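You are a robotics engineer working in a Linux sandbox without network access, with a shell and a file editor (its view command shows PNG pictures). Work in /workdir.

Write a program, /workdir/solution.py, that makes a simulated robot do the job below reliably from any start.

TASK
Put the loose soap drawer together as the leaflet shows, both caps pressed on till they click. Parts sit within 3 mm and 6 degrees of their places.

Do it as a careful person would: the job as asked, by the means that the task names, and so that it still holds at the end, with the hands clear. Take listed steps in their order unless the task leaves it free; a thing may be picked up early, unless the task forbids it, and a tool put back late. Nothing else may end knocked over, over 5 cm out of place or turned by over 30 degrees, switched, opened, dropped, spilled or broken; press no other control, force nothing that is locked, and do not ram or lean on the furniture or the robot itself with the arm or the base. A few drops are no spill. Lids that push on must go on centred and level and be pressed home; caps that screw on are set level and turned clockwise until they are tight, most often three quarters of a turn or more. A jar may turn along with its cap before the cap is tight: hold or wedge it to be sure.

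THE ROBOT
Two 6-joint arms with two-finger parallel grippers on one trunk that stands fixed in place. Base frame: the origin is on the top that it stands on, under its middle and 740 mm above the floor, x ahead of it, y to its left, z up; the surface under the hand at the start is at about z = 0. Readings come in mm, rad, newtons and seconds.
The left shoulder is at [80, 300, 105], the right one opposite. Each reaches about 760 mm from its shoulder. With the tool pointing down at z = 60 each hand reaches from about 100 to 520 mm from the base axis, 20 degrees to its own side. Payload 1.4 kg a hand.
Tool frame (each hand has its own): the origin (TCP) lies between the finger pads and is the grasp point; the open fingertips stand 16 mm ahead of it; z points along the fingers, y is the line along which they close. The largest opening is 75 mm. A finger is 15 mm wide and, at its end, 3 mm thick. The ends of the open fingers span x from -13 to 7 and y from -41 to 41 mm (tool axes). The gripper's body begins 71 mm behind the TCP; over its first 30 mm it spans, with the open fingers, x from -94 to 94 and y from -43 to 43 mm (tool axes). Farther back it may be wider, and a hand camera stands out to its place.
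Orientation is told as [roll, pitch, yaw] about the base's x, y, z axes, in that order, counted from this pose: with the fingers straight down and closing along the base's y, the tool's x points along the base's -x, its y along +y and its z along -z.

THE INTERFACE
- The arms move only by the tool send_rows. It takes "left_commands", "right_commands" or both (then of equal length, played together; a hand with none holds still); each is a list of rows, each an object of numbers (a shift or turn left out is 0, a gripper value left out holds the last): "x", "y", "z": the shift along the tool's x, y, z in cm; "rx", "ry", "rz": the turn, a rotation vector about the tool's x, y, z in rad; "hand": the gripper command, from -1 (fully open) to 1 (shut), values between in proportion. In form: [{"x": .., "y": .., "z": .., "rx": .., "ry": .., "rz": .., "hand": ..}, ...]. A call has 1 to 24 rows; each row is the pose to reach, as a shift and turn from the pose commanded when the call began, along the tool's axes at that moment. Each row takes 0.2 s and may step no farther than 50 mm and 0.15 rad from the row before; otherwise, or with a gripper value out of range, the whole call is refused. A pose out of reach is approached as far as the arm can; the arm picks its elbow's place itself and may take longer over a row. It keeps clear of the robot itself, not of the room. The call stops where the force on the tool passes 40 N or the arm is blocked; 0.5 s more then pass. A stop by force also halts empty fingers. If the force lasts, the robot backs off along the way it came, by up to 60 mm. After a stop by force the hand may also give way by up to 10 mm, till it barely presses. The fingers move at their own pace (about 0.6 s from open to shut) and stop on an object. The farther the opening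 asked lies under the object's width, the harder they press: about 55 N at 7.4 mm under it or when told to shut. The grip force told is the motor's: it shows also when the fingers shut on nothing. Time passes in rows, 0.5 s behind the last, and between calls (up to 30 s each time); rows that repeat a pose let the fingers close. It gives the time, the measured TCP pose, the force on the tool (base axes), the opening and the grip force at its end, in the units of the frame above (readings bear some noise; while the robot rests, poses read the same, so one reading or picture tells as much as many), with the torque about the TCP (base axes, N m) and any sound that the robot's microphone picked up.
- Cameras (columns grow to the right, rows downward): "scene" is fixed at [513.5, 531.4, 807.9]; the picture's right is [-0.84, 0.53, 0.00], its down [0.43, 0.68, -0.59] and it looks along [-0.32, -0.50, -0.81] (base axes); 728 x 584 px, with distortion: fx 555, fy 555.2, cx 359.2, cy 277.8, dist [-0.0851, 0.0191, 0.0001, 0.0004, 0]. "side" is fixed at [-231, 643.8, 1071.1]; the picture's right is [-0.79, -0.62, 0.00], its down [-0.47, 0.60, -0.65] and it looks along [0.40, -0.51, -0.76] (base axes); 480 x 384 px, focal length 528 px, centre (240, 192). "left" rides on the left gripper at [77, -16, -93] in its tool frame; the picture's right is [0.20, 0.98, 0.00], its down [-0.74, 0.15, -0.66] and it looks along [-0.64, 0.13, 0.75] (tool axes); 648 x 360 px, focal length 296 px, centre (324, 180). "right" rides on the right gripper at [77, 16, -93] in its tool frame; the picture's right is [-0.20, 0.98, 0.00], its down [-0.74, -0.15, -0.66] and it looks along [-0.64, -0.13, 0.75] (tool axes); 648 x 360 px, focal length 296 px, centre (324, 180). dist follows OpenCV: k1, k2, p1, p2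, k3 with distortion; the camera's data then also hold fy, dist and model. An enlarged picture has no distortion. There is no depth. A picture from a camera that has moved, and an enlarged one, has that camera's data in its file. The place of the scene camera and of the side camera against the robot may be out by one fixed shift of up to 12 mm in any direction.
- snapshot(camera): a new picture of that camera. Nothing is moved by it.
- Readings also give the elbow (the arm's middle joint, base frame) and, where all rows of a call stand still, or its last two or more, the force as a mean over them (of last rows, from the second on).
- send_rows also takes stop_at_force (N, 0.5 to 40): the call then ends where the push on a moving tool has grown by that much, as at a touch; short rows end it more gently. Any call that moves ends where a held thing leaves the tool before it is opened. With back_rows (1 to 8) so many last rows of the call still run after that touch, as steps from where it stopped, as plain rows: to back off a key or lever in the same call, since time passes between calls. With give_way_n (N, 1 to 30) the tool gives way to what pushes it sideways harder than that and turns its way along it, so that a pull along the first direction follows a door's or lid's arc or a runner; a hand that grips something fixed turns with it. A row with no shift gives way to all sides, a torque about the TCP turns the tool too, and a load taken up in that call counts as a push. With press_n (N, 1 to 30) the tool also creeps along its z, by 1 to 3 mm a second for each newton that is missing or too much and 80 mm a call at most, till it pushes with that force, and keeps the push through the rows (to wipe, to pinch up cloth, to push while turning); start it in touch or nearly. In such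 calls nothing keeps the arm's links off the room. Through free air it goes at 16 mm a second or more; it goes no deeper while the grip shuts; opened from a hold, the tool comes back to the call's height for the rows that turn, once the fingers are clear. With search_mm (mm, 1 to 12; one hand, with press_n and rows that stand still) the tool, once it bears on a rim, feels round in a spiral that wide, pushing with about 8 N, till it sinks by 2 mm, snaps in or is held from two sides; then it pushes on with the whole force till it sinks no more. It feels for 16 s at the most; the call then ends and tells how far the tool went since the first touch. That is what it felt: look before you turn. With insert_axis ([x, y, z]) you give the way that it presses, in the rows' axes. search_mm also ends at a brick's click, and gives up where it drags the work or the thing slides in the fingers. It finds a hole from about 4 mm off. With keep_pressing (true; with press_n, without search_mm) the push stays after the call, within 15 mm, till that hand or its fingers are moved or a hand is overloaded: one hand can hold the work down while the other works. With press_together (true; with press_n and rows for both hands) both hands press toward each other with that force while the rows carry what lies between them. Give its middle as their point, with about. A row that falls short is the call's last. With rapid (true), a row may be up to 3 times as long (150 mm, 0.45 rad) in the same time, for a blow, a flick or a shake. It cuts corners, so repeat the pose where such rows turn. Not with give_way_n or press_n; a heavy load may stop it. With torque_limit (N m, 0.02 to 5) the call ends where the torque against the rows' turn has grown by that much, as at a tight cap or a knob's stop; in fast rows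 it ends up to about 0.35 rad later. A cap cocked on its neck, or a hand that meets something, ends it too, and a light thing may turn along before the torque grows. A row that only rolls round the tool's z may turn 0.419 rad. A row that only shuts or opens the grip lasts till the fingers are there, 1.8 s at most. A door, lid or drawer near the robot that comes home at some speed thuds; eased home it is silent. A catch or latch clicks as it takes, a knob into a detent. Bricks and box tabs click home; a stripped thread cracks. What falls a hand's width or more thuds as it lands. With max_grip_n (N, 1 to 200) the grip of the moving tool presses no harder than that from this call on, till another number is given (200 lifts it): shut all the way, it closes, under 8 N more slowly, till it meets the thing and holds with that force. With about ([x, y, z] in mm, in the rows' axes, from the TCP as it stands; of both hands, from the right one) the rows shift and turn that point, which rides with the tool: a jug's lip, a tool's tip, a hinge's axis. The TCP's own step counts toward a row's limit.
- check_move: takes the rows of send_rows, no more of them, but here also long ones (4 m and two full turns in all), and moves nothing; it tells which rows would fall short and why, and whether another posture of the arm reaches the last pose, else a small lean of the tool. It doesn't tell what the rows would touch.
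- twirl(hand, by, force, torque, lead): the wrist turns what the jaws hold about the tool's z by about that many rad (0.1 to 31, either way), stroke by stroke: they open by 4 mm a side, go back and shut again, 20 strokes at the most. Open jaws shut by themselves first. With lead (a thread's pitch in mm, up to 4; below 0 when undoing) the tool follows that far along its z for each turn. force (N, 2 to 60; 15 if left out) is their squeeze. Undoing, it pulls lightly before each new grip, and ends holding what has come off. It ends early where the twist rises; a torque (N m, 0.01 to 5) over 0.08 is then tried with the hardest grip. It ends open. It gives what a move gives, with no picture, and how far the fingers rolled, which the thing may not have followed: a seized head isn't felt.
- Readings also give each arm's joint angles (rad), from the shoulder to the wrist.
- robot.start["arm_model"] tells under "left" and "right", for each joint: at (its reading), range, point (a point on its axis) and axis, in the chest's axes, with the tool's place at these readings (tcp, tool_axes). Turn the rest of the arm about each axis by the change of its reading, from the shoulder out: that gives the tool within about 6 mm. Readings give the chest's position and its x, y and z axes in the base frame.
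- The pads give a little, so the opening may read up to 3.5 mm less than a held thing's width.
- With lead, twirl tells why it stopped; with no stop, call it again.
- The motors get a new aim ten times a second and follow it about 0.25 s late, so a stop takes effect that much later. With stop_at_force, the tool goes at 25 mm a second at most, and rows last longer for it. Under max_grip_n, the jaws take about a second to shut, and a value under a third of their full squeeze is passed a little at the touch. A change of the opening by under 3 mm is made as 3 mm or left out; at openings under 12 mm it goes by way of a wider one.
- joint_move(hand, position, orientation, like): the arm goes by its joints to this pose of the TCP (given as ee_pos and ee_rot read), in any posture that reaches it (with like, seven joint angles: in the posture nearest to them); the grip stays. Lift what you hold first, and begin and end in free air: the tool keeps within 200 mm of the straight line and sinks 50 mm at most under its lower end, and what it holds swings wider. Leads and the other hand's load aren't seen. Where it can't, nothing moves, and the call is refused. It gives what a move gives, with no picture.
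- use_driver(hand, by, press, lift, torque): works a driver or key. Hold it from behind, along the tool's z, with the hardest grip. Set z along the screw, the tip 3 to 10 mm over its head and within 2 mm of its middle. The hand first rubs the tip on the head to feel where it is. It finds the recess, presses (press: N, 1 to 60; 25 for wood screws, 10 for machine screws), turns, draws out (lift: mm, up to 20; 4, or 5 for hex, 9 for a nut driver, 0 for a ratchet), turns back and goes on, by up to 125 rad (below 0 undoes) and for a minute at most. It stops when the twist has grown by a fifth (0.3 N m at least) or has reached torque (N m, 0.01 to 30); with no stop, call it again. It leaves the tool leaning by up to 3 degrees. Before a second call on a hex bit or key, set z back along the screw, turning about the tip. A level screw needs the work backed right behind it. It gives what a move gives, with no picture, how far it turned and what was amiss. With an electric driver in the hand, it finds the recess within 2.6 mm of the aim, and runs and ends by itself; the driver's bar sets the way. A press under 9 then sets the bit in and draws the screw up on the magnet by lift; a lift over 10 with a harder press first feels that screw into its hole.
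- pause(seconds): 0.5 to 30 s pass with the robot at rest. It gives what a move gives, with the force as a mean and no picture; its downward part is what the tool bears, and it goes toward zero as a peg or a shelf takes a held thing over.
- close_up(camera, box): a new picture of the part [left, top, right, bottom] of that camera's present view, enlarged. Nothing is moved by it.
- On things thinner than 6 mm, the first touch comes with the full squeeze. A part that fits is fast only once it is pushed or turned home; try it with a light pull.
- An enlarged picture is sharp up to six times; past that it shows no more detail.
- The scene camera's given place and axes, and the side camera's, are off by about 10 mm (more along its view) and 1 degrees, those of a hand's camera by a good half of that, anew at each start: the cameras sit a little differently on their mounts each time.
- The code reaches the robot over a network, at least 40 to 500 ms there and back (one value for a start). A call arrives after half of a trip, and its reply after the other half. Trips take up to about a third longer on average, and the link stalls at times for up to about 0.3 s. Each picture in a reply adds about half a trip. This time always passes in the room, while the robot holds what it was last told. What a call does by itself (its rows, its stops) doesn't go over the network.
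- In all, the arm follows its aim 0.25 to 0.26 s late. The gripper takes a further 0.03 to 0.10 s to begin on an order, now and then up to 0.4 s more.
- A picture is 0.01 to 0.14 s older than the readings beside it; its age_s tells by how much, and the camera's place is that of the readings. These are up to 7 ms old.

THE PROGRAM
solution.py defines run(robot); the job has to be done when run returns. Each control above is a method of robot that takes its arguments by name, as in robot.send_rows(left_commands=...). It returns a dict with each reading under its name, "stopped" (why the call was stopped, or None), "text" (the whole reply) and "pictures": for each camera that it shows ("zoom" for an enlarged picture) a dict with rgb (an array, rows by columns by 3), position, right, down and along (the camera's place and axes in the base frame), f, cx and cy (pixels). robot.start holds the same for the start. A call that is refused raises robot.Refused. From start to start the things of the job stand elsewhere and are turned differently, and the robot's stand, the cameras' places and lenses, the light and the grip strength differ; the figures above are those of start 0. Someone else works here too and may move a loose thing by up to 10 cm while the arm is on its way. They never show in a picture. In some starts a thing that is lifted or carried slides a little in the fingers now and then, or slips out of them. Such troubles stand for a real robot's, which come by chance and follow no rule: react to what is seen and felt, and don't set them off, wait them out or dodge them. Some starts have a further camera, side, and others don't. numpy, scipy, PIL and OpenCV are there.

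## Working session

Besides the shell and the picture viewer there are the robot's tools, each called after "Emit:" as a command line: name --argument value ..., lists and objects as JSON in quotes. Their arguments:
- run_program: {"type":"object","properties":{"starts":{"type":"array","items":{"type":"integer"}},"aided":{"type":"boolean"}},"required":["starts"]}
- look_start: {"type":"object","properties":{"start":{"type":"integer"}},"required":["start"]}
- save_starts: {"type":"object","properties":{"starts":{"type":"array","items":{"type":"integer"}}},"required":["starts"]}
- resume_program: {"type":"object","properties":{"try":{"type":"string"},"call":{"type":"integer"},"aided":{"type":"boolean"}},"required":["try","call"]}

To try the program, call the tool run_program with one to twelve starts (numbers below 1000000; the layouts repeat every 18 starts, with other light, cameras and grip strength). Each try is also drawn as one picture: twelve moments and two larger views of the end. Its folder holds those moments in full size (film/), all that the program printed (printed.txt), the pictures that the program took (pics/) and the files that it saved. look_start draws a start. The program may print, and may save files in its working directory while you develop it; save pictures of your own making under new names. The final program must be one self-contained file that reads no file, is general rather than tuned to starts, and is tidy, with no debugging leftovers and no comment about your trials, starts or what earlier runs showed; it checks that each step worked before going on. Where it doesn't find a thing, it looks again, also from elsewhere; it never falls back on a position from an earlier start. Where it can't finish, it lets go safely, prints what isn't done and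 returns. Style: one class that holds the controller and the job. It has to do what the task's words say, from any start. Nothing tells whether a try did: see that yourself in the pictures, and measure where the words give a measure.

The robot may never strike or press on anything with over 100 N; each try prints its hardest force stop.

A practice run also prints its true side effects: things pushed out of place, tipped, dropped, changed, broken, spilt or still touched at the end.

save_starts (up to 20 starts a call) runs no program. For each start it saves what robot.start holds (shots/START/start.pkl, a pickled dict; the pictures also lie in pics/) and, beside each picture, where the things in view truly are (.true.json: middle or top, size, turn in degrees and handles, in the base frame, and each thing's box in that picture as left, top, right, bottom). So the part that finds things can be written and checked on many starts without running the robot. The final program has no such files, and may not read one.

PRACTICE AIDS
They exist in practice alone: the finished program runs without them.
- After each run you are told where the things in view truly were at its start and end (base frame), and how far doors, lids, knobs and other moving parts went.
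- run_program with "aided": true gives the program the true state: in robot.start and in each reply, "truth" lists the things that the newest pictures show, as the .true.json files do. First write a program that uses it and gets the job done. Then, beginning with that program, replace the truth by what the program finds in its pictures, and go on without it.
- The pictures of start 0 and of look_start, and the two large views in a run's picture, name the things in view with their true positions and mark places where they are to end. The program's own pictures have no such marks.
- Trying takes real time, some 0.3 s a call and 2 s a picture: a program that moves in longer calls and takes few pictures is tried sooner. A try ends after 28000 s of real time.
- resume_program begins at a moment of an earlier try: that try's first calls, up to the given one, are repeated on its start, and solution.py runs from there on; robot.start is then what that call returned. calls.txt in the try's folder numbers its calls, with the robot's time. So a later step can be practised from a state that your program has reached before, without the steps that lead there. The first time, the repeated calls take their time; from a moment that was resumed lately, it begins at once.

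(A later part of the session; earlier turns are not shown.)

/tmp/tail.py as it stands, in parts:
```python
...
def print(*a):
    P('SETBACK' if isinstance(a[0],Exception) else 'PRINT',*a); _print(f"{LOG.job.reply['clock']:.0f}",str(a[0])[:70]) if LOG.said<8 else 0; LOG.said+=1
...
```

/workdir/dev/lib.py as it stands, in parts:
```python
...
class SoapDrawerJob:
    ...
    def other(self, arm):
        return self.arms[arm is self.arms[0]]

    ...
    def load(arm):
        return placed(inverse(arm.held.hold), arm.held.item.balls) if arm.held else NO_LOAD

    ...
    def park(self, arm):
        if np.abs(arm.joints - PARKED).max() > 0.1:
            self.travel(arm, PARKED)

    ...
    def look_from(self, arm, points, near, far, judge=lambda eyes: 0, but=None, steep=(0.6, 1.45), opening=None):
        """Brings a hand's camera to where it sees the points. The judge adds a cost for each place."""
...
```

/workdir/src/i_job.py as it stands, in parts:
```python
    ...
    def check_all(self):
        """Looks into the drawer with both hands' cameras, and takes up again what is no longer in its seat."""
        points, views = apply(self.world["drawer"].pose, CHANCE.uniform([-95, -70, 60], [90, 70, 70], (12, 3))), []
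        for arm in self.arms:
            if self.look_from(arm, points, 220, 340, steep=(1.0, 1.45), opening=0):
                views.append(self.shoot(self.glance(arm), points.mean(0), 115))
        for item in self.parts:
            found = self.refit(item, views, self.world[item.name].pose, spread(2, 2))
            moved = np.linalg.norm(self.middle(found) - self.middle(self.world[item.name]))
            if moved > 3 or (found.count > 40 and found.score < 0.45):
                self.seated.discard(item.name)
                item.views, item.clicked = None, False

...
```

View /tmp/e.jpg

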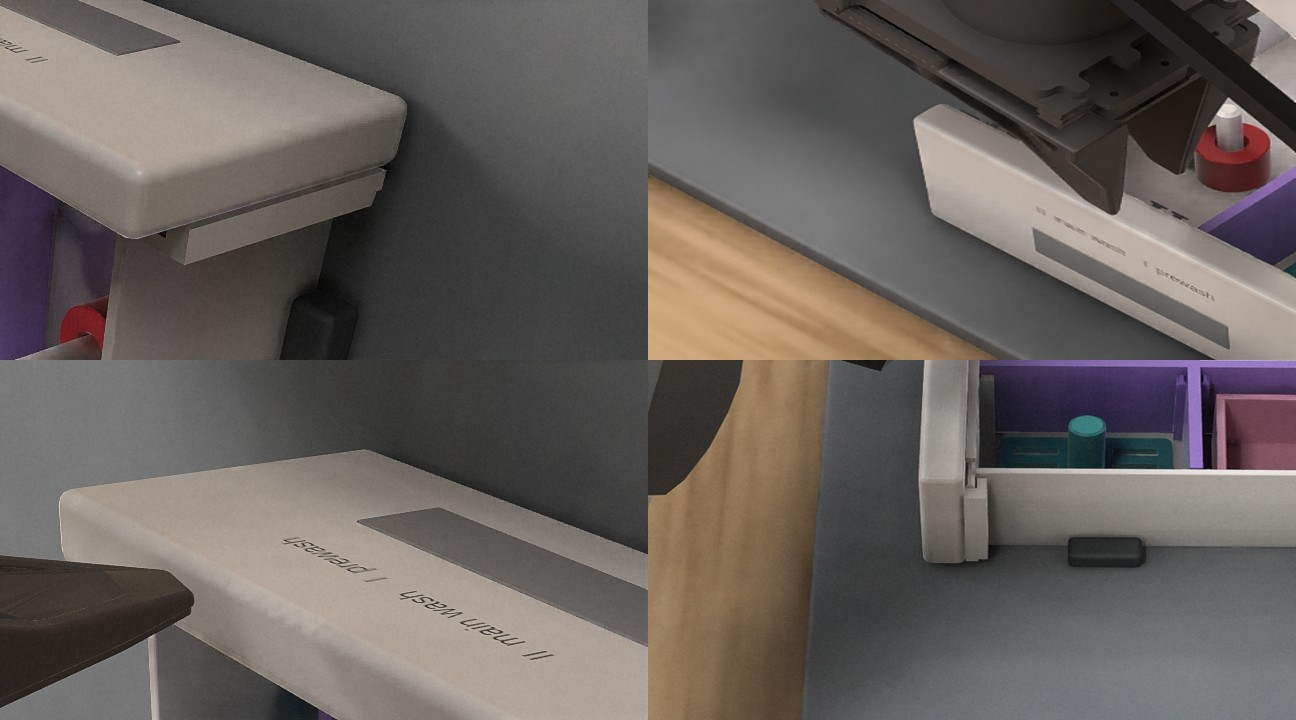

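```bash
cd /workdir && ls runs/030_start295/film; python - <<'E'
from PIL import Image
import json,glob,numpy as np,os
# find the latest pictures whose frame contains the cap's seat
P=np.array([394.3,-111,60.])
out=[]
for f in sorted(glob.glob('runs/030_start295/pics/*.json')):
    j=json.load(open(f))
    if not out: pass
    try:
        d=P-np.array(j['position']); z=d@np.array(j['along']); u=j['cx']+j['f']*(d@np.array(j['right']))/z; v=j['cy']+j['f']*(d@np.array(j['down']))/z
    except KeyError: print(j); break
    im=Image.open(f[:-5]+'.png')
    if z>0 and 30<u<im.width-30 and 30<v<im.height-30: out.append((f,round(u),round(v),round(j['f']/z,1)))
print(out[-14:])
E
```

```text
00_0s.png
01_29s.png
02_95s.png
03_126s.png
04_158s.png
05_228s.png
06_286s.png
07_399s.png
08_496s.png
09_613s.png
10_857s.png
11_927s.png
[('runs/030_start295/pics/406_zoom.json', 118, 237, np.float64(2.5)), ('runs/030_start295/pics/420_zoom.json', 175, 78, np.float64(1.9)), ('runs/030_start295/pics/422_zoom.json', 293, 67, np.float64(1.0)), ('runs/030_start295/pics/440_zoom.json', 421, 267, np.float64(0.6)), ('runs/030_start295/pics/459_zoom.json', 196, 199, np.float64(1.4)), ('runs/030_start295/pics/462_zoom.json', 53, 303, np.float64(3.2)), ('runs/030_start295/pics/466_zoom.json', 50, 304, np.float64(3.2)), ('runs/030_start295/pics/478_zoom.json', 447, 233, np.float64(0.9)), ('runs/030_start295/pics/484_zoom.json', 593, 171, np.float64(1.5)), ('runs/030_start295/pics/487_zoom.json', 267, 263, np.float64(1.0)), ('runs/030_start295/pics/488_zoom.json', 252, 322, np.float64(1.2)), ('runs/030_start295/pics/490_zoom.json', 387, 237, np.float64(1.0)), ('runs/030_start295/pics/501_zoom.json', 36, 61, np.float64(1.7)), ('runs/030_start295/pics/503_zoom.json', 323, 197, np.float64(0.7))]
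```

```bash
cd /workdir && python - <<'E'
from PIL import Image
a=[Image.open(f'runs/030_start295/pics/{n}_zoom.png').resize((648,360)) for n in (459,484,490)]
f=Image.open('runs/030_start295/film/10_857s.png'); print(f.size)
w,h=f.size
a.append(f.crop((int(.42*w),int(.42*h),int(.66*w),int(.58*h))).resize((648,360),Image.LANCZOS))
o=Image.new('RGB',(1296,720))
for k,i in enumerate(a): o.paste(i,(648*(k%2),360*(k//2)))
o.save('/tmp/e.jpg',quality=90)
E
```

```text
(640, 400)
```

View /tmp/e.jpg

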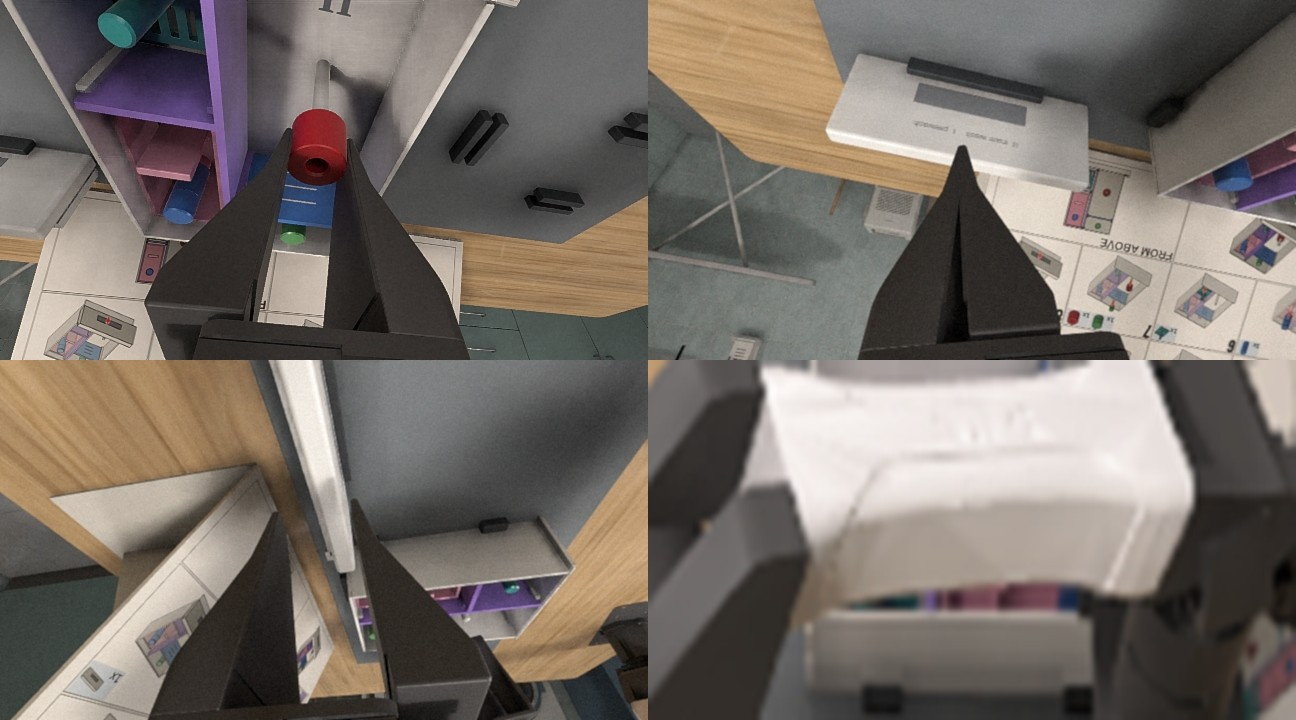

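```bash
cd /workdir && cp -r src dev/src_030 && cp solution.py dev/final_030.py && cat > solution.py <<'E'
def run(robot):
    print(robot.start["right_ee_pos"], robot.start["left_ee_pos"])
    robot.joint_move(hand="right", position=[300, -380, 220], orientation=[0, 0, 0])
E
for d in runs/030_start*; do echo $d $(tail -14 $d/calls.txt | awk '{printf "%s", substr($4,1,1)}'); done
```

```text
runs/030_start288 sccsccsccsccss
runs/030_start289 sscccsccsccsss
runs/030_start290 sccccsccsccsss
runs/030_start291 sssccsccsccsss
runs/030_start292 sccccsccsccsss
runs/030_start293 sscccsccsccsss
runs/030_start294 sccccsccsccsss
runs/030_start295 ssssccccsccsss
runs/030_start296 sssccccsccssss
runs/030_start297 sscccssccsccss
runs/030_start298 ccccssccsccsss
runs/030_start299 sssssscccsccss
```

Emit:
resume_program --try "030_start295" --call 503

```text
start 295: the program crashed; ended at 927 s after 1 calls; force stops 0; side effects: none; picture: runs/031_start295/film.png
truly, at the start (base frame, mm): long divider middle [368.0, 75.0, 24.0], turned -103.0 degrees; short divider middle [449.0, 179.0, 40.0], turned -103.0 degrees; liquid gate middle [371.0, 198.0, 40.0], turned -103.0 degrees; softener cup middle [226.0, -193.0, 39.0], turned -177.0 degrees; prewash sieve middle [231.0, -349.0, 38.0], turned 99.0 degrees; level float middle [222.0, 216.0, 11.0], turned 64.0 degrees; drawer front panel middle [383.0, -288.0, 47.0], turned -103.0 degrees; siphon cap middle [288.0, -238.0, 21.0], turned 170.0 degrees; release catch middle [412.0, -365.0, 9.0], turned -108.0 degrees; small yellow t-shirt middle [382.0, 439.0, 30.0], its own corners (two of the hem, then the upper outer ends) [[326.0, 435.0, 1.0], [352.0, 493.0, 1.0], [386.0, 536.0, 1.0], [421.0, 411.0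, 1.0]], the middle of its top edge [382.0, 491.0, 33.0], 21% lying open; soap drawer middle [343.0, -53.0, 42.0], turned -103.0 degrees; soap drawer leaflet middle [590.0, -89.0, 133.0], turned -104.0 degrees; soap drawer parts board middle [333.0, -50.0, 12.0], turned -103.0 degrees
truly, at the end (base frame, mm): long divider middle [340.0, -64.0, 44.0], turned -103.0 degrees; short divider middle [311.0, -89.0, 44.0], turned -103.0 degrees; liquid gate middle [398.0, -34.0, 44.0], turned -103.0 degrees; softener cup middle [370.0, -105.0, 43.0], turned -104.0 degrees; prewash sieve middle [277.0, -83.0, 42.0], turned 76.0 degrees; level float middle [321.0, -15.0, 27.0], turned 152.0 degrees; drawer front panel middle [247.0, -29.0, 49.0], turned -103.0 degrees; small yellow t-shirt middle [382.0, 439.0, 30.0], its own corners (two of the hem, then the upper outer ends) [[326.0, 435.0, 1.0], [352.0, 493.0, 1.0], [386.0, 536.0, 1.0], [421.0, 411.0, 1.0]], the middle of its top edge [382.0, 491.0, 33.0], 21% lying open; soap drawer middle [343.0, -53.0, 42.0], turned -103.0 degrees; soap drawer parts board middle [333.0, -50.0, 12.0], turned -103.0 degrees; soap drawer leaflet middle [590.0, -89.0, 133.0], turned -104.0 degrees
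[299.1, -299.5, 286.7] [298.0, 302.3, 290.5]
Traceback (most recent call last):
  File "solution.py", line 3, in run
    robot.joint_move(hand="right", position=[300, -380, 220], orientation=[0, 0, 0])
    ~~~~~~~~~~~~~~~~^^^^^^^^^^^^^^^^^^^^^^^^^^^^^^^^^^^^^^^^^^^^^^^^^^^^^^^^^^^^^^^^
Refused: it found no way there; nothing moved
```

```bash
cd /workdir && cat > solution.py <<'E'
def run(robot):
    robot.send_rows(right_commands=[{"y": -1.5 * k, "z": -0.3 * k} for k in range(1, 13)], stop_at_force=15)
    robot.snapshot(camera="scene")
E
```

```text
(no output)
```

Emit:
resume_program --try "030_start295" --call 503

```text
start 295: the program ran to its end; ended at 931 s after 2 calls; force stops 0; side effects: none; picture: runs/032_start295/film.png
truly, at the start (base frame, mm): long divider middle [368.0, 75.0, 24.0], turned -103.0 degrees; short divider middle [449.0, 179.0, 40.0], turned -103.0 degrees; liquid gate middle [371.0, 198.0, 40.0], turned -103.0 degrees; softener cup middle [226.0, -193.0, 39.0], turned -177.0 degrees; prewash sieve middle [231.0, -349.0, 38.0], turned 99.0 degrees; level float middle [222.0, 216.0, 11.0], turned 64.0 degrees; drawer front panel middle [383.0, -288.0, 47.0], turned -103.0 degrees; siphon cap middle [288.0, -238.0, 21.0], turned 170.0 degrees; release catch middle [412.0, -365.0, 9.0], turned -108.0 degrees; small yellow t-shirt middle [382.0, 439.0, 30.0], its own corners (two of the hem, then the upper outer ends) [[326.0, 435.0, 1.0], [352.0, 493.0, 1.0], [386.0, 536.0, 1.0], [421.0, 411.0, 1.0]], the middle of its top edge [382.0, 491.0, 33.0], 21% lying open; soap drawer middle [343.0, -53.0, 42.0], turned -103.0 degrees; soap drawer leaflet middle [590.0, -89.0, 133.0], turned -104.0 degrees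; soap drawer parts board middle [333.0, -50.0, 12.0], turned -103.0 degrees
truly, at the end (base frame, mm): long divider middle [340.0, -64.0, 44.0], turned -103.0 degrees; short divider middle [311.0, -89.0, 44.0], turned -103.0 degrees; liquid gate middle [398.0, -34.0, 44.0], turned -103.0 degrees; softener cup middle [370.0, -105.0, 43.0], turned -104.0 degrees; prewash sieve middle [277.0, -83.0, 42.0], turned 76.0 degrees; level float middle [321.0, -15.0, 27.0], turned 152.0 degrees; drawer front panel middle [247.0, -29.0, 49.0], turned -103.0 degrees; siphon cap middle [394.0, -111.0, 49.0], turned -70.0 degrees; release catch middle [423.0, -39.0, 60.0], turned 18.0 degrees; small yellow t-shirt middle [382.0, 439.0, 30.0], its own corners (two of the hem, then the upper outer ends) [[326.0, 435.0, 1.0], [352.0, 493.0, 1.0], [386.0, 536.0, 1.0], [421.0, 411.0, 1.0]], the middle of its top edge [382.0, 491.0, 33.0], 21% lying open; hand towel middle [-40.0, -567.0, 433.0], its own corners [[-159.0, -542.0, 305.0], [72.0, -604.0, 307.0], [75.0, -581.0, 315.0], [-153.0, -532.0, 316.0]], 6% lying open; soap drawer middle [343.0, -53.0, 42.0], turned -103.0 degrees; soap drawer parts board middle [333.0, -50.0, 12.0], turned -103.0 degrees
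```

```bash
cd /workdir && python - <<'E'
p='src/i_job.py'; t=open(p).read()
a="""        for arm in self.arms:
            if self.look_from(arm, points, 220, 340"""
assert t.count(a)==1
t=t.replace(a,"""        for arm in self.arms:
            self.park(self.other(arm))
            if self.look_from(arm, points, 220, 340""")
open(p,'w').write(t)
E
dev/build.sh && python -c "import solution; print('ok')" && diff solution.py dev/final_030.py; awk 'length>120' solution.py | wc -l; grep -c "^class " solution.py; grep -n "^class " solution.py; python -m pyflakes solution.py 2>&1 | head
```

```text
ok
2319d2318
<             self.park(self.other(arm))
0
2
1396:class Setback(Exception):
1400:class SoapDrawerJob:
python3.13: No module named pyflakes
```

Emit:
run_program --starts '[300,301,302,303,304,305,306,307,308,309,311,313]'

```text
start 300: the program ran to its end; ended at 816 s after 467 calls; force stops 0; side effects: none; picture: runs/033_start300/film.png
truly, at the start (base frame, mm): long divider middle [502.0, 295.0, 18.0], turned -110.0 degrees; short divider middle [458.0, 339.0, 40.0], turned -96.0 degrees; liquid gate middle [378.0, 348.0, 40.0], turned -96.0 degrees; softener cup middle [273.0, -49.0, 39.0], turned 93.0 degrees; prewash sieve middle [260.0, -237.0, 34.0], turned 87.0 degrees; level float middle [228.0, 319.0, 11.0], turned -100.0 degrees; drawer front panel middle [469.0, -149.0, 47.0], turned -97.0 degrees; siphon cap middle [408.0, -66.0, 21.0], turned -119.0 degrees; release catch middle [352.0, -247.0, 9.0], turned 172.0 degrees; soap drawer middle [380.0, 96.0, 42.0], turned -96.0 degrees; soap drawer parts board middle [370.0, 97.0, 12.0], turned -96.0 degrees; small yellow t-shirt middle [361.0, 589.0, 30.0], its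 own corners (two of the hem, then the upper outer ends) [[305.0, 578.0, 1.0], [324.0, 639.0, 1.0], [353.0, 686.0, 1.0], [403.0, 566.0, 1.0]], the middle of its top edge [354.0, 641.0, 33.0], 21% lying open; soap drawer leaflet middle [637.0, 65.0, 133.0], turned -96.0 degrees
truly, at the end (base frame, mm): long divider middle [379.0, 85.0, 44.0], turned -96.0 degrees; short divider middle [353.0, 57.0, 44.0], turned 84.0 degrees; liquid gate middle [433.0, 122.0, 44.0], turned 84.0 degrees; softener cup middle [414.0, 49.0, 43.0], turned -96.0 degrees; prewash sieve middle [319.0, 59.0, 42.0], turned -96.0 degrees; level float middle [354.0, 132.0, 27.0], turned -119.0 degrees; drawer front panel middle [282.0, 107.0, 49.0], turned -96.0 degrees; siphon cap middle [439.0, 46.0, 49.0], turned 36.0 degrees; release catch middle [458.0, 120.0, 60.0], turned -33.0 degrees; hand towel middle [62.0, -460.0, 433.0], its own corners [[-59.0, -450.0, 305.0], [178.0, -484.0, 307.0], [178.0, -461.0, 315.0], [-54.0, -439.0, 316.0]], 6% lying open; soap drawer middle [380.0, 96.0, 42.0], turned -96.0 degrees; soap drawer parts board middle [370.0, 97.0, 12.0], turned -96.0 degrees; small yellow t-shirt middle [361.0, 589.0, 30.0], its own corners (two of the hem, then the upper outer ends) [[305.0, 578.0, 1.0], [324.0, 639.0, 1.0], [353.0, 686.0, 1.0], [403.0, 566.0, 1.0]], the middle of its top edge [354.0, 641.0, 33.0], 21% lying open
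The soap drawer is put together.

start 301: the program ran to its end; ended at 926 s after 445 calls; force stops 0; side effects: none; picture: runs/033_start301/film.png
truly, at the start (base frame, mm): long divider middle [355.0, 214.0, 40.0], turned -174.0 degrees; short divider middle [383.0, 268.0, 40.0], turned -87.0 degrees; liquid gate middle [303.0, 265.0, 40.0], turned -87.0 degrees; softener cup middle [259.0, -145.0, 39.0], turned 158.0 degrees; prewash sieve middle [266.0, -266.0, 38.0], turned 137.0 degrees; level float middle [137.0, 284.0, 11.0], turned -68.0 degrees; drawer front panel middle [448.0, -199.0, 47.0], turned -87.0 degrees; siphon cap middle [407.0, -102.0, 21.0], turned -61.0 degrees; release catch middle [449.0, -350.0, 10.0], turned 125.0 degrees; soap drawer leaflet middle [592.0, 108.0, 133.0], turned -89.0 degrees; small yellow t-shirt middle [247.0, 499.0, 30.0], its own corners (two of the hem, then the upper outer ends) [[194.0, 481.0, 1.0], [203.0, 544.0, 1.0], [225.0, 594.0, 1.0], [292.0, 484.0, 1.0]], the middle of its top edge [233.0, 550.0, 33.0], 21% lying open; soap drawer middle [344.0, 16.0, 42.0], turned -87.0 degrees; soap drawer parts board middle [334.0, 16.0, 12.0], turned -87.0 degrees; shower head body middle [540.0, 310.0, -169.0], turned -87.0 degrees; shower head parts board middle [546.0, 311.0, -198.0], turned -87.0 degrees
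truly, at the end (base frame, mm): long divider middle [345.0, 5.0, 44.0], turned -87.0 degrees; short divider middle [325.0, -27.0, 44.0], turned -87.0 degrees; liquid gate middle [393.0, 50.0, 44.0], turned -87.0 degrees; softener cup middle [384.0, -27.0, 43.0], turned -87.0 degrees; prewash sieve middle [290.0, -30.0, 42.0], turned 93.0 degrees; level float middle [313.0, 47.0, 27.0], turned -125.0 degrees; drawer front panel middle [245.0, 12.0, 49.0], turned -87.0 degrees; siphon cap middle [409.0, -26.0, 49.0], turned 115.0 degrees; release catch middle [418.0, 52.0, 60.0], turned 55.0 degrees; small yellow t-shirt middle [247.0, 499.0, 30.0], its own corners (two of the hem, then the upper outer ends) [[194.0, 481.0, 1.0], [203.0, 544.0, 1.0], [225.0, 594.0, 1.0], [292.0, 484.0, 1.0]], the middle of its top edge [233.0, 550.0, 33.0], 21% lying open; soap drawer middle [344.0, 17.0, 42.0], turned -87.0 degrees; soap drawer parts board middle [334.0, 16.0, 12.0], turned -87.0 degrees; soap drawer leaflet middle [592.0, 108.0, 133.0], turned -89.0 degrees
the level float has slipped from the left hand
The soap drawer is put together.

start 302: the program ran to its end; ended at 1066 s after 559 calls; force stops 0; side effects: none; picture: runs/033_start302/film.png
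truly, at the start (base frame, mm): long divider middle [403.0, 131.0, 33.0], turned 91.0 degrees; short divider middle [417.0, 285.0, 40.0], turned -88.0 degrees; liquid gate middle [337.0, 282.0, 40.0], turned -88.0 degrees; softener cup middle [290.0, -135.0, 39.0], turned -33.0 degrees; prewash sieve middle [298.0, -264.0, 38.0], turned -97.0 degrees; level float middle [183.0, 215.0, 11.0], turned 33.0 degrees; drawer front panel middle [508.0, -234.0, 47.0], turned -88.0 degrees; siphon cap middle [472.0, -80.0, 21.0], turned -173.0 degrees; release catch middle [372.0, -238.0, 22.0], turned -67.0 degrees; small yellow t-shirt middle [285.0, 518.0, 30.0], its own corners (two of the hem, then the upper outer ends) [[231.0, 499.0, 1.0], [241.0, 562.0, 1.0], [263.0, 612.0, 1.0], [330.0, 501.0, 1.0]], the middle of its top edge [271.0, 568.0, 33.0], 21% lying open; soap drawer middle [376.0, 33.0, 42.0], turned -88.0 degrees; soap drawer parts board middle [366.0, 33.0, 12.0], turned -88.0 degrees; soap drawer leaflet middle [626.0, 42.0, 133.0], turned -88.0 degrees
truly, at the end (base frame, mm): long divider middle [377.0, 21.0, 44.0], turned -88.0 degrees; short divider middle [356.0, -11.0, 44.0], turned -88.0 degrees; liquid gate middle [425.0, 65.0, 44.0], turned -88.0 degrees; softener cup middle [416.0, -9.0, 43.0], turned -89.0 degrees; prewash sieve middle [322.0, -14.0, 42.0], turned -88.0 degrees; level float middle [346.0, 63.0, 27.0], turned 146.0 degrees; drawer front panel middle [278.0, 29.0, 49.0], turned -88.0 degrees; siphon cap middle [441.0, -9.0, 49.0], turned -76.0 degrees; release catch middle [450.0, 67.0, 60.0], turned -13.0 degrees; small yellow t-shirt middle [285.0, 518.0, 30.0], its own corners (two of the hem, then the upper outer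 ends) [[231.0, 499.0, 1.0], [241.0, 562.0, 1.0], [263.0, 612.0, 1.0], [330.0, 501.0, 1.0]], the middle of its top edge [271.0, 568.0, 33.0], 21% lying open; hand towel middle [142.0, -563.0, 433.0], its own corners [[22.0, -571.0, 305.0], [260.0, -570.0, 307.0], [257.0, -547.0, 315.0], [24.0, -560.0, 316.0]], 6% lying open; soap drawer middle [376.0, 33.0, 42.0], turned -88.0 degrees; soap drawer parts board middle [366.0, 33.0, 12.0], turned -88.0 degrees
the long divider has slipped from the right hand
The soap drawer is put together.

start 303: the program ran to its end; ended at 921 s after 440 calls; force stops 0; side effects: none; picture: runs/033_start303/film.png
truly, at the start (base frame, mm): long divider middle [425.0, 186.0, 21.0], turned 71.0 degrees; short divider middle [441.0, 326.0, 40.0], turned -97.0 degrees; liquid gate middle [361.0, 336.0, 40.0], turned -97.0 degrees; softener cup middle [357.0, -107.0, 39.0], turned -18.0 degrees; prewash sieve middle [227.0, -229.0, 38.0], turned -4.0 degrees; level float middle [259.0, 315.0, 23.0], turned 53.0 degrees; drawer front panel middle [427.0, -146.0, 47.0], turned -97.0 degrees; siphon cap middle [276.0, -111.0, 21.0], turned 140.0 degrees; release catch middle [326.0, -211.0, 22.0], turned -30.0 degrees; soap drawer middle [361.0, 84.0, 42.0], turned -97.0 degrees; soap drawer parts board middle [351.0, 85.0, 12.0], turned -97.0 degrees; small yellow t-shirt middle [346.0, 577.0, 30.0], its own corners (two of the hem, then the upper outer ends) [[290.0, 567.0, 1.0], [310.0, 628.0, 1.0], [339.0, 674.0, 1.0], [388.0, 554.0, 1.0]], the middle of its top edge [340.0, 629.0, 33.0], 21% lying open; soap drawer leaflet middle [621.0, 59.0, 133.0], turned -96.0 degrees
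truly, at the end (base frame, mm): long divider middle [360.0, 73.0, 44.0], turned -97.0 degrees; short divider middle [334.0, 45.0, 44.0], turned 84.0 degrees; liquid gate middle [415.0, 109.0, 44.0], turned 83.0 degrees; softener cup middle [394.0, 36.0, 43.0], turned -97.0 degrees; prewash sieve middle [300.0, 48.0, 42.0], turned -97.0 degrees; level float middle [335.0, 119.0, 27.0], turned 42.0 degrees; drawer front panel middle [263.0, 96.0, 49.0], turned -97.0 degrees; siphon cap middle [419.0, 33.0, 49.0], turned 38.0 degrees; release catch middle [439.0, 107.0, 60.0], turned 19.0 degrees; hand towel middle [37.0, -469.0, 433.0], its own corners [[-83.0, -458.0, 305.0], [152.0, -494.0, 307.0], [153.0, -471.0, 315.0], [-79.0, -447.0, 316.0]], 6% lying open; soap drawer middle [361.0, 84.0, 42.0], turned -97.0 degrees; soap drawer parts board middle [351.0, 85.0, 12.0], turned -97.0 degrees; small yellow t-shirt middle [346.0, 577.0, 30.0], its own corners (two of the hem, then the upper outer ends) [[290.0, 567.0, 1.0], [310.0, 628.0, 1.0], [339.0, 674.0, 1.0], [388.0, 554.0, 1.0]], the middle of its top edge [340.0, 629.0, 33.0], 21% lying open; soap drawer leaflet middle [621.0, 59.0, 133.0], turned -96.0 degrees
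The soap drawer is put together.

start 304: the program ran to its end; ended at 857 s after 427 calls; force stops 0; side effects: none; picture: runs/033_start304/film.png
truly, at the start (base frame, mm): long divider middle [315.0, 217.0, 40.0], turned -80.0 degrees; short divider middle [355.0, 331.0, 40.0], turned -80.0 degrees; liquid gate middle [277.0, 317.0, 40.0], turned -80.0 degrees; softener cup middle [394.0, -64.0, 39.0], turned 78.0 degrees; prewash sieve middle [316.0, -241.0, 38.0], turned 118.0 degrees; level float middle [139.0, 191.0, 11.0], turned 0.0 degrees; drawer front panel middle [511.0, -221.0, 47.0], turned -169.0 degrees; siphon cap middle [281.0, -53.0, 22.0], turned 18.0 degrees; release catch middle [379.0, -185.0, 22.0], turned 158.0 degrees; soap drawer middle [351.0, 77.0, 42.0], turned -80.0 degrees; soap drawer parts board middle [341.0, 75.0, 12.0], turned -80.0 degrees; soap drawer leaflet middle [591.0, 113.0, 133.0], turned -79.0 degrees; small yellow t-shirt middle [190.0, 542.0, 30.0], its own corners (two of the hem, then the upper outer ends) [[140.0, 517.0, 1.0], [141.0, 581.0, 1.0], [155.0, 633.0, 1.0], [237.0, 533.0, 1.0]], the middle of its top edge [169.0, 591.0, 33.0], 21% lying open; hand towel middle [206.0, -548.0, 433.0], its own corners [[87.0, -572.0, 305.0], [324.0, -537.0, 307.0], [317.0, -515.0, 315.0], [89.0, -561.0, 316.0]], 6% lying open
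truly, at the end (base frame, mm): long divider middle [353.0, 65.0, 44.0], turned -80.0 degrees; short divider middle [337.0, 31.0, 44.0], turned -80.0 degrees; liquid gate middle [395.0, 116.0, 44.0], turned -80.0 degrees; softener cup middle [396.0, 39.0, 43.0], turned -80.0 degrees; prewash sieve middle [302.0, 21.0, 42.0], turned 100.0 degrees; level float middle [315.0, 103.0, 27.0], turned 36.0 degrees; drawer front panel middle [254.0, 60.0, 49.0], turned -80.0 degrees; siphon cap middle [421.0, 44.0, 49.0], turned 79.0 degrees; release catch middle [419.0, 121.0, 60.0], turned -141.0 degrees; hand towel middle [206.0, -548.0, 433.0], its own corners [[87.0, -572.0, 305.0], [324.0, -537.0, 307.0], [317.0, -515.0, 315.0], [89.0, -561.0, 316.0]], 6% lying open; soap drawer middle [351.0, 77.0, 42.0], turned -80.0 degrees; soap drawer parts board middle [341.0, 75.0, 12.0], turned -80.0 degrees; small yellow t-shirt middle [190.0, 542.0, 30.0], its own corners (two of the hem, then the upper outer ends) [[140.0, 517.0, 1.0], [141.0, 581.0, 1.0], [155.0, 633.0, 1.0], [237.0, 533.0, 1.0]], the middle of its top edge [169.0, 591.0, 33.0], 21% lying open; soap drawer leaflet middle [591.0, 113.0, 133.0], turned -79.0 degrees
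The soap drawer is put together.

start 305: the program ran to its end; ended at 850 s after 492 calls; force stops 0; side effects: none; picture: runs/033_start305/film.png
truly, at the start (base frame, mm): long divider middle [405.0, 190.0, 40.0], turned -101.0 degrees; short divider middle [484.0, 281.0, 40.0], turned -101.0 degrees; liquid gate middle [406.0, 297.0, 40.0], turned -101.0 degrees; softener cup middle [319.0, -99.0, 39.0], turned -101.0 degrees; prewash sieve middle [244.0, -276.0, 35.0], turned 56.0 degrees; level float middle [350.0, 375.0, 23.0], turned -43.0 degrees; drawer front panel middle [434.0, -276.0, 47.0], turned 50.0 degrees; siphon cap middle [256.0, -148.0, 22.0], turned -41.0 degrees; release catch middle [323.0, -271.0, 22.0], turned 15.0 degrees; small yellow t-shirt middle [406.0, 538.0, 30.0], its own corners (two of the hem, then the upper outer ends) [[350.0, 532.0, 1.0], [374.0, 591.0, 1.0], [406.0, 635.0, 1.0], [447.0, 512.0, 1.0]], the middle of its top edge [404.0, 590.0, 33.0], 21% lying open; soap drawer middle [388.0, 45.0, 42.0], turned -101.0 degrees; soap drawer parts board middle [378.0, 47.0, 12.0], turned -101.0 degrees; soap drawer leaflet middle [662.0, 105.0, 133.0], turned -103.0 degrees
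truly, at the end (base frame, mm): long divider middle [386.0, 33.0, 44.0], turned -101.0 degrees; short divider middle [358.0, 7.0, 44.0], turned 79.0 degrees; liquid gate middle [443.0, 66.0, 44.0], turned 79.0 degrees; softener cup middle [417.0, -5.0, 43.0], turned -101.0 degrees; prewash sieve middle [324.0, 12.0, 42.0], turned -101.0 degrees; level float middle [365.0, 83.0, 27.0], turned -147.0 degrees; drawer front panel middle [291.0, 64.0, 49.0], turned -101.0 degrees; siphon cap middle [442.0, -10.0, 49.0], turned 61.0 degrees; release catch middle [468.0, 63.0, 60.0], turned 69.0 degrees; hand towel middle [28.0, -485.0, 433.0], its own corners [[-92.0, -465.0, 305.0], [141.0, -517.0, 307.0], [143.0, -494.0, 315.0], [-87.0, -455.0, 316.0]], 6% lying open; small yellow t-shirt middle [406.0, 538.0, 30.0], its own corners (two of the hem, then the upper outer ends) [[350.0, 532.0, 1.0], [374.0, 591.0, 1.0], [406.0, 635.0, 1.0], [447.0, 512.0, 1.0]], the middle of its top edge [404.0, 590.0, 33.0], 21% lying open; soap drawer middle [388.0, 45.0, 42.0], turned -101.0 degrees; soap drawer parts board middle [378.0, 47.0, 12.0], turned -101.0 degrees
the level float is not as it seemed
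The soap drawer is put together.

start 306: the program ran to its end; ended at 940 s after 469 calls; force stops 0; side effects: none; picture: runs/033_start306/film.png
truly, at the start (base frame, mm): long divider middle [272.0, 226.0, 22.0], turned -88.0 degrees; short divider middle [395.0, 366.0, 40.0], turned -88.0 degrees; liquid gate middle [315.0, 364.0, 40.0], turned -88.0 degrees; softener cup middle [348.0, -78.0, 39.0], turned -78.0 degrees; prewash sieve middle [268.0, -210.0, 38.0], turned 18.0 degrees; level float middle [219.0, 298.0, 23.0], turned 19.0 degrees; drawer front panel middle [452.0, -102.0, 47.0], turned -88.0 degrees; siphon cap middle [403.0, -4.0, 21.0], turned -140.0 degrees; release catch middle [415.0, -142.0, 22.0], turned 147.0 degrees; soap drawer middle [352.0, 114.0, 42.0], turned -88.0 degrees; soap drawer parts board middle [342.0, 115.0, 12.0], turned -88.0 degrees; soap drawer leaflet middle [607.0, 107.0, 133.0], turned -85.0 degrees; small yellow t-shirt middle [264.0, 600.0, 30.0], its own corners (two of the hem, then the upper outer ends) [[210.0, 582.0, 1.0], [221.0, 645.0, 1.0], [243.0, 694.0, 1.0], [309.0, 583.0, 1.0]], the middle of its top edge [250.0, 650.0, 33.0], 21% lying open
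truly, at the end (base frame, mm): long divider middle [353.0, 103.0, 44.0], turned -88.0 degrees; short divider middle [332.0, 71.0, 44.0], turned 92.0 degrees; liquid gate middle [401.0, 147.0, 44.0], turned 92.0 degrees; softener cup middle [392.0, 72.0, 43.0], turned -89.0 degrees; prewash sieve middle [295.0, 69.0, 42.0], turned 92.0 degrees; level float middle [321.0, 146.0, 27.0], turned 10.0 degrees; drawer front panel middle [254.0, 112.0, 49.0], turned -88.0 degrees; siphon cap middle [417.0, 72.0, 49.0], turned 6.0 degrees; release catch middle [426.0, 149.0, 60.0], turned 143.0 degrees; hand towel middle [115.0, -481.0, 433.0], its own corners [[-6.0, -487.0, 305.0], [233.0, -488.0, 307.0], [230.0, -465.0, 315.0], [-3.0, -476.0, 316.0]], 6% lying open; soap drawer middle [353.0, 115.0, 42.0], turned -88.0 degrees; soap drawer parts board middle [342.0, 115.0, 12.0], turned -88.0 degrees; small yellow t-shirt middle [264.0, 600.0, 30.0], its own corners (two of the hem, then the upper outer ends) [[210.0, 582.0, 1.0], [221.0, 645.0, 1.0], [243.0, 694.0, 1.0], [309.0, 583.0, 1.0]], the middle of its top edge [250.0, 650.0, 33.0], 21% lying open; soap drawer leaflet middle [607.0, 107.0, 133.0], turned -85.0 degrees
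the level float is not as it seemed
The soap drawer is put together.

start 307: the program ran to its end; ended at 832 s after 497 calls; force stops 0; side effects: none; picture: runs/033_start307/film.png
truly, at the start (base frame, mm): long divider middle [274.0, 235.0, 40.0], turned -89.0 degrees; short divider middle [332.0, 341.0, 40.0], turned -89.0 degrees; liquid gate middle [252.0, 340.0, 40.0], turned -89.0 degrees; softener cup middle [247.0, -65.0, 39.0], turned -89.0 degrees; prewash sieve middle [197.0, -227.0, 38.0], turned 34.0 degrees; level float middle [182.0, 289.0, 23.0], turned 114.0 degrees; drawer front panel middle [395.0, -245.0, 46.0], turned -57.0 degrees; siphon cap middle [240.0, -122.0, 21.0], turned 35.0 degrees; release catch middle [199.0, -155.0, 22.0], turned -113.0 degrees; soap drawer leaflet middle [547.0, 124.0, 133.0], turned -90.0 degrees; soap drawer middle [285.0, 90.0, 42.0], turned -89.0 degrees; soap drawer parts board middle [275.0, 90.0, 12.0], turned -89.0 degrees; small yellow t-shirt middle [205.0, 576.0, 30.0], its own corners (two of the hem, then the upper outer ends) [[151.0, 559.0, 1.0], [162.0, 622.0, 1.0], [185.0, 671.0, 1.0], [249.0, 559.0, 1.0]], the middle of its top edge [192.0, 627.0, 33.0], 21% lying open
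truly, at the end (base frame, mm): long divider middle [285.0, 78.0, 44.0], turned -89.0 degrees; short divider middle [264.0, 47.0, 44.0], turned 91.0 degrees; liquid gate middle [335.0, 122.0, 44.0], turned 91.0 degrees; softener cup middle [325.0, 46.0, 43.0], turned -89.0 degrees; prewash sieve middle [229.0, 46.0, 42.0], turned 91.0 degrees; level float middle [255.0, 122.0, 27.0], turned 84.0 degrees; drawer front panel middle [187.0, 88.0, 49.0], turned -89.0 degrees; siphon cap middle [350.0, 47.0, 49.0], turned 93.0 degrees; release catch middle [360.0, 123.0, 60.0], turned 33.0 degrees; soap drawer middle [285.0, 90.0, 42.0], turned -89.0 degrees; soap drawer parts board middle [275.0, 90.0, 12.0], turned -89.0 degrees; soap drawer leaflet middle [547.0, 124.0, 133.0], turned -90.0 degrees; small yellow t-shirt middle [205.0, 576.0, 30.0], its own corners (two of the hem, then the upper outer ends) [[151.0, 559.0, 1.0], [162.0, 622.0, 1.0], [185.0, 671.0, 1.0], [249.0, 559.0, 1.0]], the middle of its top edge [192.0, 627.0, 33.0], 21% lying open
the long divider has slipped from the left hand
the release catch has slipped from the left hand
The soap drawer is put together.

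start 308: the program ran to its end; ended at 755 s after 386 calls; force stops 0; side effects: none; picture: runs/033_start308/film.png
truly, at the start (base frame, mm): long divider middle [350.0, 124.0, 40.0], turned -97.0 degrees; short divider middle [423.0, 221.0, 40.0], turned -97.0 degrees; liquid gate middle [343.0, 230.0, 40.0], turned -97.0 degrees; softener cup middle [309.0, -181.0, 39.0], turned -42.0 degrees; prewash sieve middle [217.0, -314.0, 38.0], turned -161.0 degrees; level float middle [228.0, 126.0, 23.0], turned -23.0 degrees; drawer front panel middle [421.0, -273.0, 47.0], turned 82.0 degrees; siphon cap middle [393.0, -167.0, 22.0], turned -27.0 degrees; release catch middle [278.0, -363.0, 10.0], turned 59.0 degrees; small yellow t-shirt middle [328.0, 471.0, 30.0], its own corners (two of the hem, then the upper outer ends) [[273.0, 462.0, 1.0], [293.0, 522.0, 1.0], [322.0, 568.0, 1.0], [370.0, 448.0, 1.0]], the middle of its top edge [323.0, 523.0, 33.0], 21% lying open; soap drawer middle [342.0, -21.0, 42.0], turned -97.0 degrees; soap drawer parts board middle [332.0, -20.0, 12.0], turned -97.0 degrees; soap drawer leaflet middle [588.0, -33.0, 133.0], turned -96.0 degrees; shower head body middle [585.0, 236.0, -169.0], turned -97.0 degrees; shower head parts board middle [591.0, 235.0, -198.0], turned -97.0 degrees; spray plate middle [616.0, 76.0, -194.0], turned -97.0 degrees
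truly, at the end (base frame, mm): long divider middle [341.0, -33.0, 44.0], turned -97.0 degrees; short divider middle [315.0, -62.0, 44.0], turned -97.0 degrees; liquid gate middle [395.0, 4.0, 44.0], turned -97.0 degrees; softener cup middle [375.0, -72.0, 43.0], turned -97.0 degrees; prewash sieve middle [281.0, -59.0, 42.0], turned -97.0 degrees; level float middle [317.0, 14.0, 27.0], turned -32.0 degrees; drawer front panel middle [245.0, -9.0, 49.0], turned -97.0 degrees; siphon cap middle [400.0, -75.0, 49.0], turned -35.0 degrees; release catch middle [421.0, 1.0, 60.0], turned 133.0 degrees; small yellow t-shirt middle [328.0, 471.0, 30.0], its own corners (two of the hem, then the upper outer ends) [[273.0, 462.0, 1.0], [293.0, 522.0, 1.0], [322.0, 568.0, 1.0], [370.0, 448.0, 1.0]], the middle of its top edge [323.0, 523.0, 33.0], 21% lying open; soap drawer middle [342.0, -21.0, 42.0], turned -97.0 degrees; soap drawer parts board middle [332.0, -20.0, 12.0], turned -97.0 degrees; soap drawer leaflet middle [588.0, -33.0, 133.0], turned -96.0 degrees
The soap drawer is put together.

start 309: the program ran to its end; ended at 672 s after 415 calls; force stops 0; side effects: none; picture: runs/033_start309/film.png
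truly, at the start (base frame, mm): long divider middle [332.0, 204.0, 40.0], turned -89.0 degrees; short divider middle [390.0, 310.0, 40.0], turned -89.0 degrees; liquid gate middle [310.0, 308.0, 40.0], turned -89.0 degrees; softener cup middle [309.0, -97.0, 39.0], turned -89.0 degrees; prewash sieve middle [292.0, -284.0, 35.0], turned -100.0 degrees; level float middle [143.0, 254.0, 11.0], turned -157.0 degrees; drawer front panel middle [444.0, -159.0, 47.0], turned -89.0 degrees; siphon cap middle [360.0, -161.0, 33.0], turned -89.0 degrees; release catch middle [260.0, -206.0, 22.0], turned 57.0 degrees; soap drawer middle [346.0, 59.0, 42.0], turned -89.0 degrees; soap drawer parts board middle [336.0, 59.0, 12.0], turned -89.0 degrees; soap drawer leaflet middle [599.0, 90.0, 133.0], turned -92.0 degrees; small yellow t-shirt middle [260.0, 544.0, 30.0], its own corners (two of the hem, then the upper outer ends) [[207.0, 527.0, 1.0], [218.0, 590.0, 1.0], [240.0, 639.0, 1.0], [305.0, 528.0, 1.0]], the middle of its top edge [247.0, 595.0, 33.0], 21% lying open
truly, at the end (base frame, mm): long divider middle [346.0, 47.0, 44.0], turned -89.0 degrees; short divider middle [324.0, 16.0, 44.0], turned -89.0 degrees; liquid gate middle [394.0, 91.0, 44.0], turned 91.0 degrees; softener cup middle [385.0, 16.0, 43.0], turned -89.0 degrees; prewash sieve middle [290.0, 15.0, 42.0], turned 92.0 degrees; level float middle [314.0, 90.0, 27.0], turned -5.0 degrees; drawer front panel middle [247.0, 57.0, 49.0], turned -89.0 degrees; siphon cap middle [410.0, 17.0, 49.0], turned -64.0 degrees; release catch middle [420.0, 93.0, 60.0], turned 126.0 degrees; soap drawer middle [345.0, 59.0, 42.0], turned -89.0 degrees; small yellow t-shirt middle [260.0, 544.0,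 30.0], its own corners (two of the hem, then the upper outer ends) [[207.0, 527.0, 1.0], [218.0, 590.0, 1.0], [240.0, 639.0, 1.0], [305.0, 528.0, 1.0]], the middle of its top edge [247.0, 595.0, 33.0], 21% lying open; soap drawer parts board middle [336.0, 59.0, 12.0], turned -89.0 degrees; soap drawer leaflet middle [599.0, 90.0, 133.0], turned -92.0 degrees
The soap drawer is put together.

start 311: the program ran to its end; ended at 720 s after 426 calls; force stops 0; side effects: none; picture: runs/033_start311/film.png
truly, at the start (base frame, mm): long divider middle [342.0, 150.0, 40.0], turned -80.0 degrees; short divider middle [383.0, 264.0, 40.0], turned -80.0 degrees; liquid gate middle [304.0, 250.0, 40.0], turned -80.0 degrees; softener cup middle [381.0, -170.0, 39.0], turned -158.0 degrees; prewash sieve middle [387.0, -303.0, 38.0], turned 154.0 degrees; level float middle [207.0, 298.0, 23.0], turned -160.0 degrees; drawer front panel middle [508.0, -191.0, 47.0], turned -80.0 degrees; siphon cap middle [451.0, -143.0, 22.0], turned -24.0 degrees; release catch middle [454.0, -218.0, 22.0], turned -94.0 degrees; small yellow t-shirt middle [219.0, 475.0, 30.0], its own corners (two of the hem, then the upper outer ends) [[168.0, 450.0, 1.0], [170.0, 514.0, 1.0], [184.0, 566.0, 1.0], [266.0, 466.0, 1.0]], the middle of its top edge [198.0, 524.0, 33.0], 21% lying open; soap drawer middle [377.0, 9.0, 42.0], turned -80.0 degrees; soap drawer parts board middle [368.0, 7.0, 12.0], turned -80.0 degrees; soap drawer leaflet middle [635.0, 34.0, 133.0], turned -79.0 degrees; shower head parts board middle [539.0, 327.0, -198.0], turned -80.0 degrees
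truly, at the end (base frame, mm): long divider middle [379.0, -2.0, 44.0], turned -80.0 degrees; short divider middle [364.0, -37.0, 44.0], turned -80.0 degrees; liquid gate middle [421.0, 49.0, 44.0], turned -80.0 degrees; softener cup middle [424.0, -29.0, 43.0], turned -80.0 degrees; prewash sieve middle [328.0, -45.0, 42.0], turned -80.0 degrees; level float middle [343.0, 36.0, 27.0], turned -103.0 degrees; drawer front panel middle [280.0, -8.0, 49.0], turned -80.0 degrees; siphon cap middle [448.0, -25.0, 49.0], turned -16.0 degrees; release catch middle [446.0, 54.0, 60.0], turned -55.0 degrees; small yellow t-shirt middle [219.0, 475.0, 30.0], its own corners (two of the hem, then the upper outer ends) [[168.0, 450.0, 1.0], [170.0, 514.0, 1.0], [184.0, 566.0, 1.0], [266.0, 466.0, 1.0]], the middle of its top edge [198.0, 524.0, 33.0], 21% lying open; hand towel middle [230.0, -615.0, 433.0], its own corners [[111.0, -639.0, 305.0], [348.0, -605.0, 307.0], [342.0, -583.0, 315.0], [113.0, -628.0, 316.0]], 6% lying open; soap drawer middle [378.0, 9.0, 42.0], turned -80.0 degrees; soap drawer parts board middle [368.0, 7.0, 12.0], turned -80.0 degrees
The soap drawer is put together.

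start 313: the program ran to its end; ended at 1122 s after 541 calls; force stops 0; side effects: none; picture: runs/033_start313/film.png
truly, at the start (base frame, mm): long divider middle [368.0, 75.0, 24.0], turned -103.0 degrees; short divider middle [449.0, 179.0, 40.0], turned -103.0 degrees; liquid gate middle [371.0, 198.0, 40.0], turned -103.0 degrees; softener cup middle [226.0, -193.0, 39.0], turned -177.0 degrees; prewash sieve middle [231.0, -349.0, 38.0], turned 99.0 degrees; level float middle [222.0, 216.0, 11.0], turned 64.0 degrees; drawer front panel middle [383.0, -288.0, 47.0], turned -103.0 degrees; siphon cap middle [288.0, -238.0, 21.0], turned 170.0 degrees; release catch middle [412.0, -365.0, 9.0], turned -108.0 degrees; small yellow t-shirt middle [382.0, 439.0, 30.0], its own corners (two of the hem, then the upper outer ends) [[326.0, 435.0, 1.0], [352.0, 493.0, 1.0], [386.0, 536.0, 1.0], [421.0, 411.0, 1.0]], the middle of its top edge [382.0, 491.0, 33.0], 21% lying open; soap drawer middle [343.0, -53.0, 42.0], turned -103.0 degrees; soap drawer leaflet middle [590.0, -89.0, 133.0], turned -104.0 degrees; soap drawer parts board middle [333.0, -50.0, 12.0], turned -103.0 degrees; shower head parts board middle [618.0, 175.0, -198.0], turned -103.0 degrees
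truly, at the end (base frame, mm): long divider middle [340.0, -64.0, 44.0], turned -103.0 degrees; short divider middle [312.0, -90.0, 44.0], turned -103.0 degrees; liquid gate middle [399.0, -34.0, 44.0], turned -103.0 degrees; softener cup middle [370.0, -106.0, 43.0], turned -103.0 degrees; prewash sieve middle [278.0, -84.0, 42.0], turned 76.0 degrees; level float middle [321.0, -15.0, 27.0], turned 3.0 degrees; drawer front panel middle [247.0, -30.0, 49.0], turned -103.0 degrees; siphon cap middle [395.0, -112.0, 49.0], turned -70.0 degrees; release catch middle [423.0, -39.0, 60.0], turned 90.0 degrees; small yellow t-shirt middle [382.0, 439.0, 30.0], its own corners (two of the hem, then the upper outer ends) [[326.0, 435.0, 1.0], [352.0, 493.0, 1.0], [386.0, 536.0, 1.0], [421.0, 411.0, 1.0]], the middle of its top edge [382.0, 491.0, 33.0], 21% lying open; soap drawer middle [343.0, -53.0, 42.0], turned -103.0 degrees; soap drawer parts board middle [333.0, -50.0, 12.0], turned -103.0 degrees; soap drawer leaflet middle [590.0, -89.0, 133.0], turned -104.0 degrees
the left hand has not got hold of the release catch
the release catch has slipped from the right hand
the left hand has met something on its way to the release catch
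The soap drawer is put together.
```

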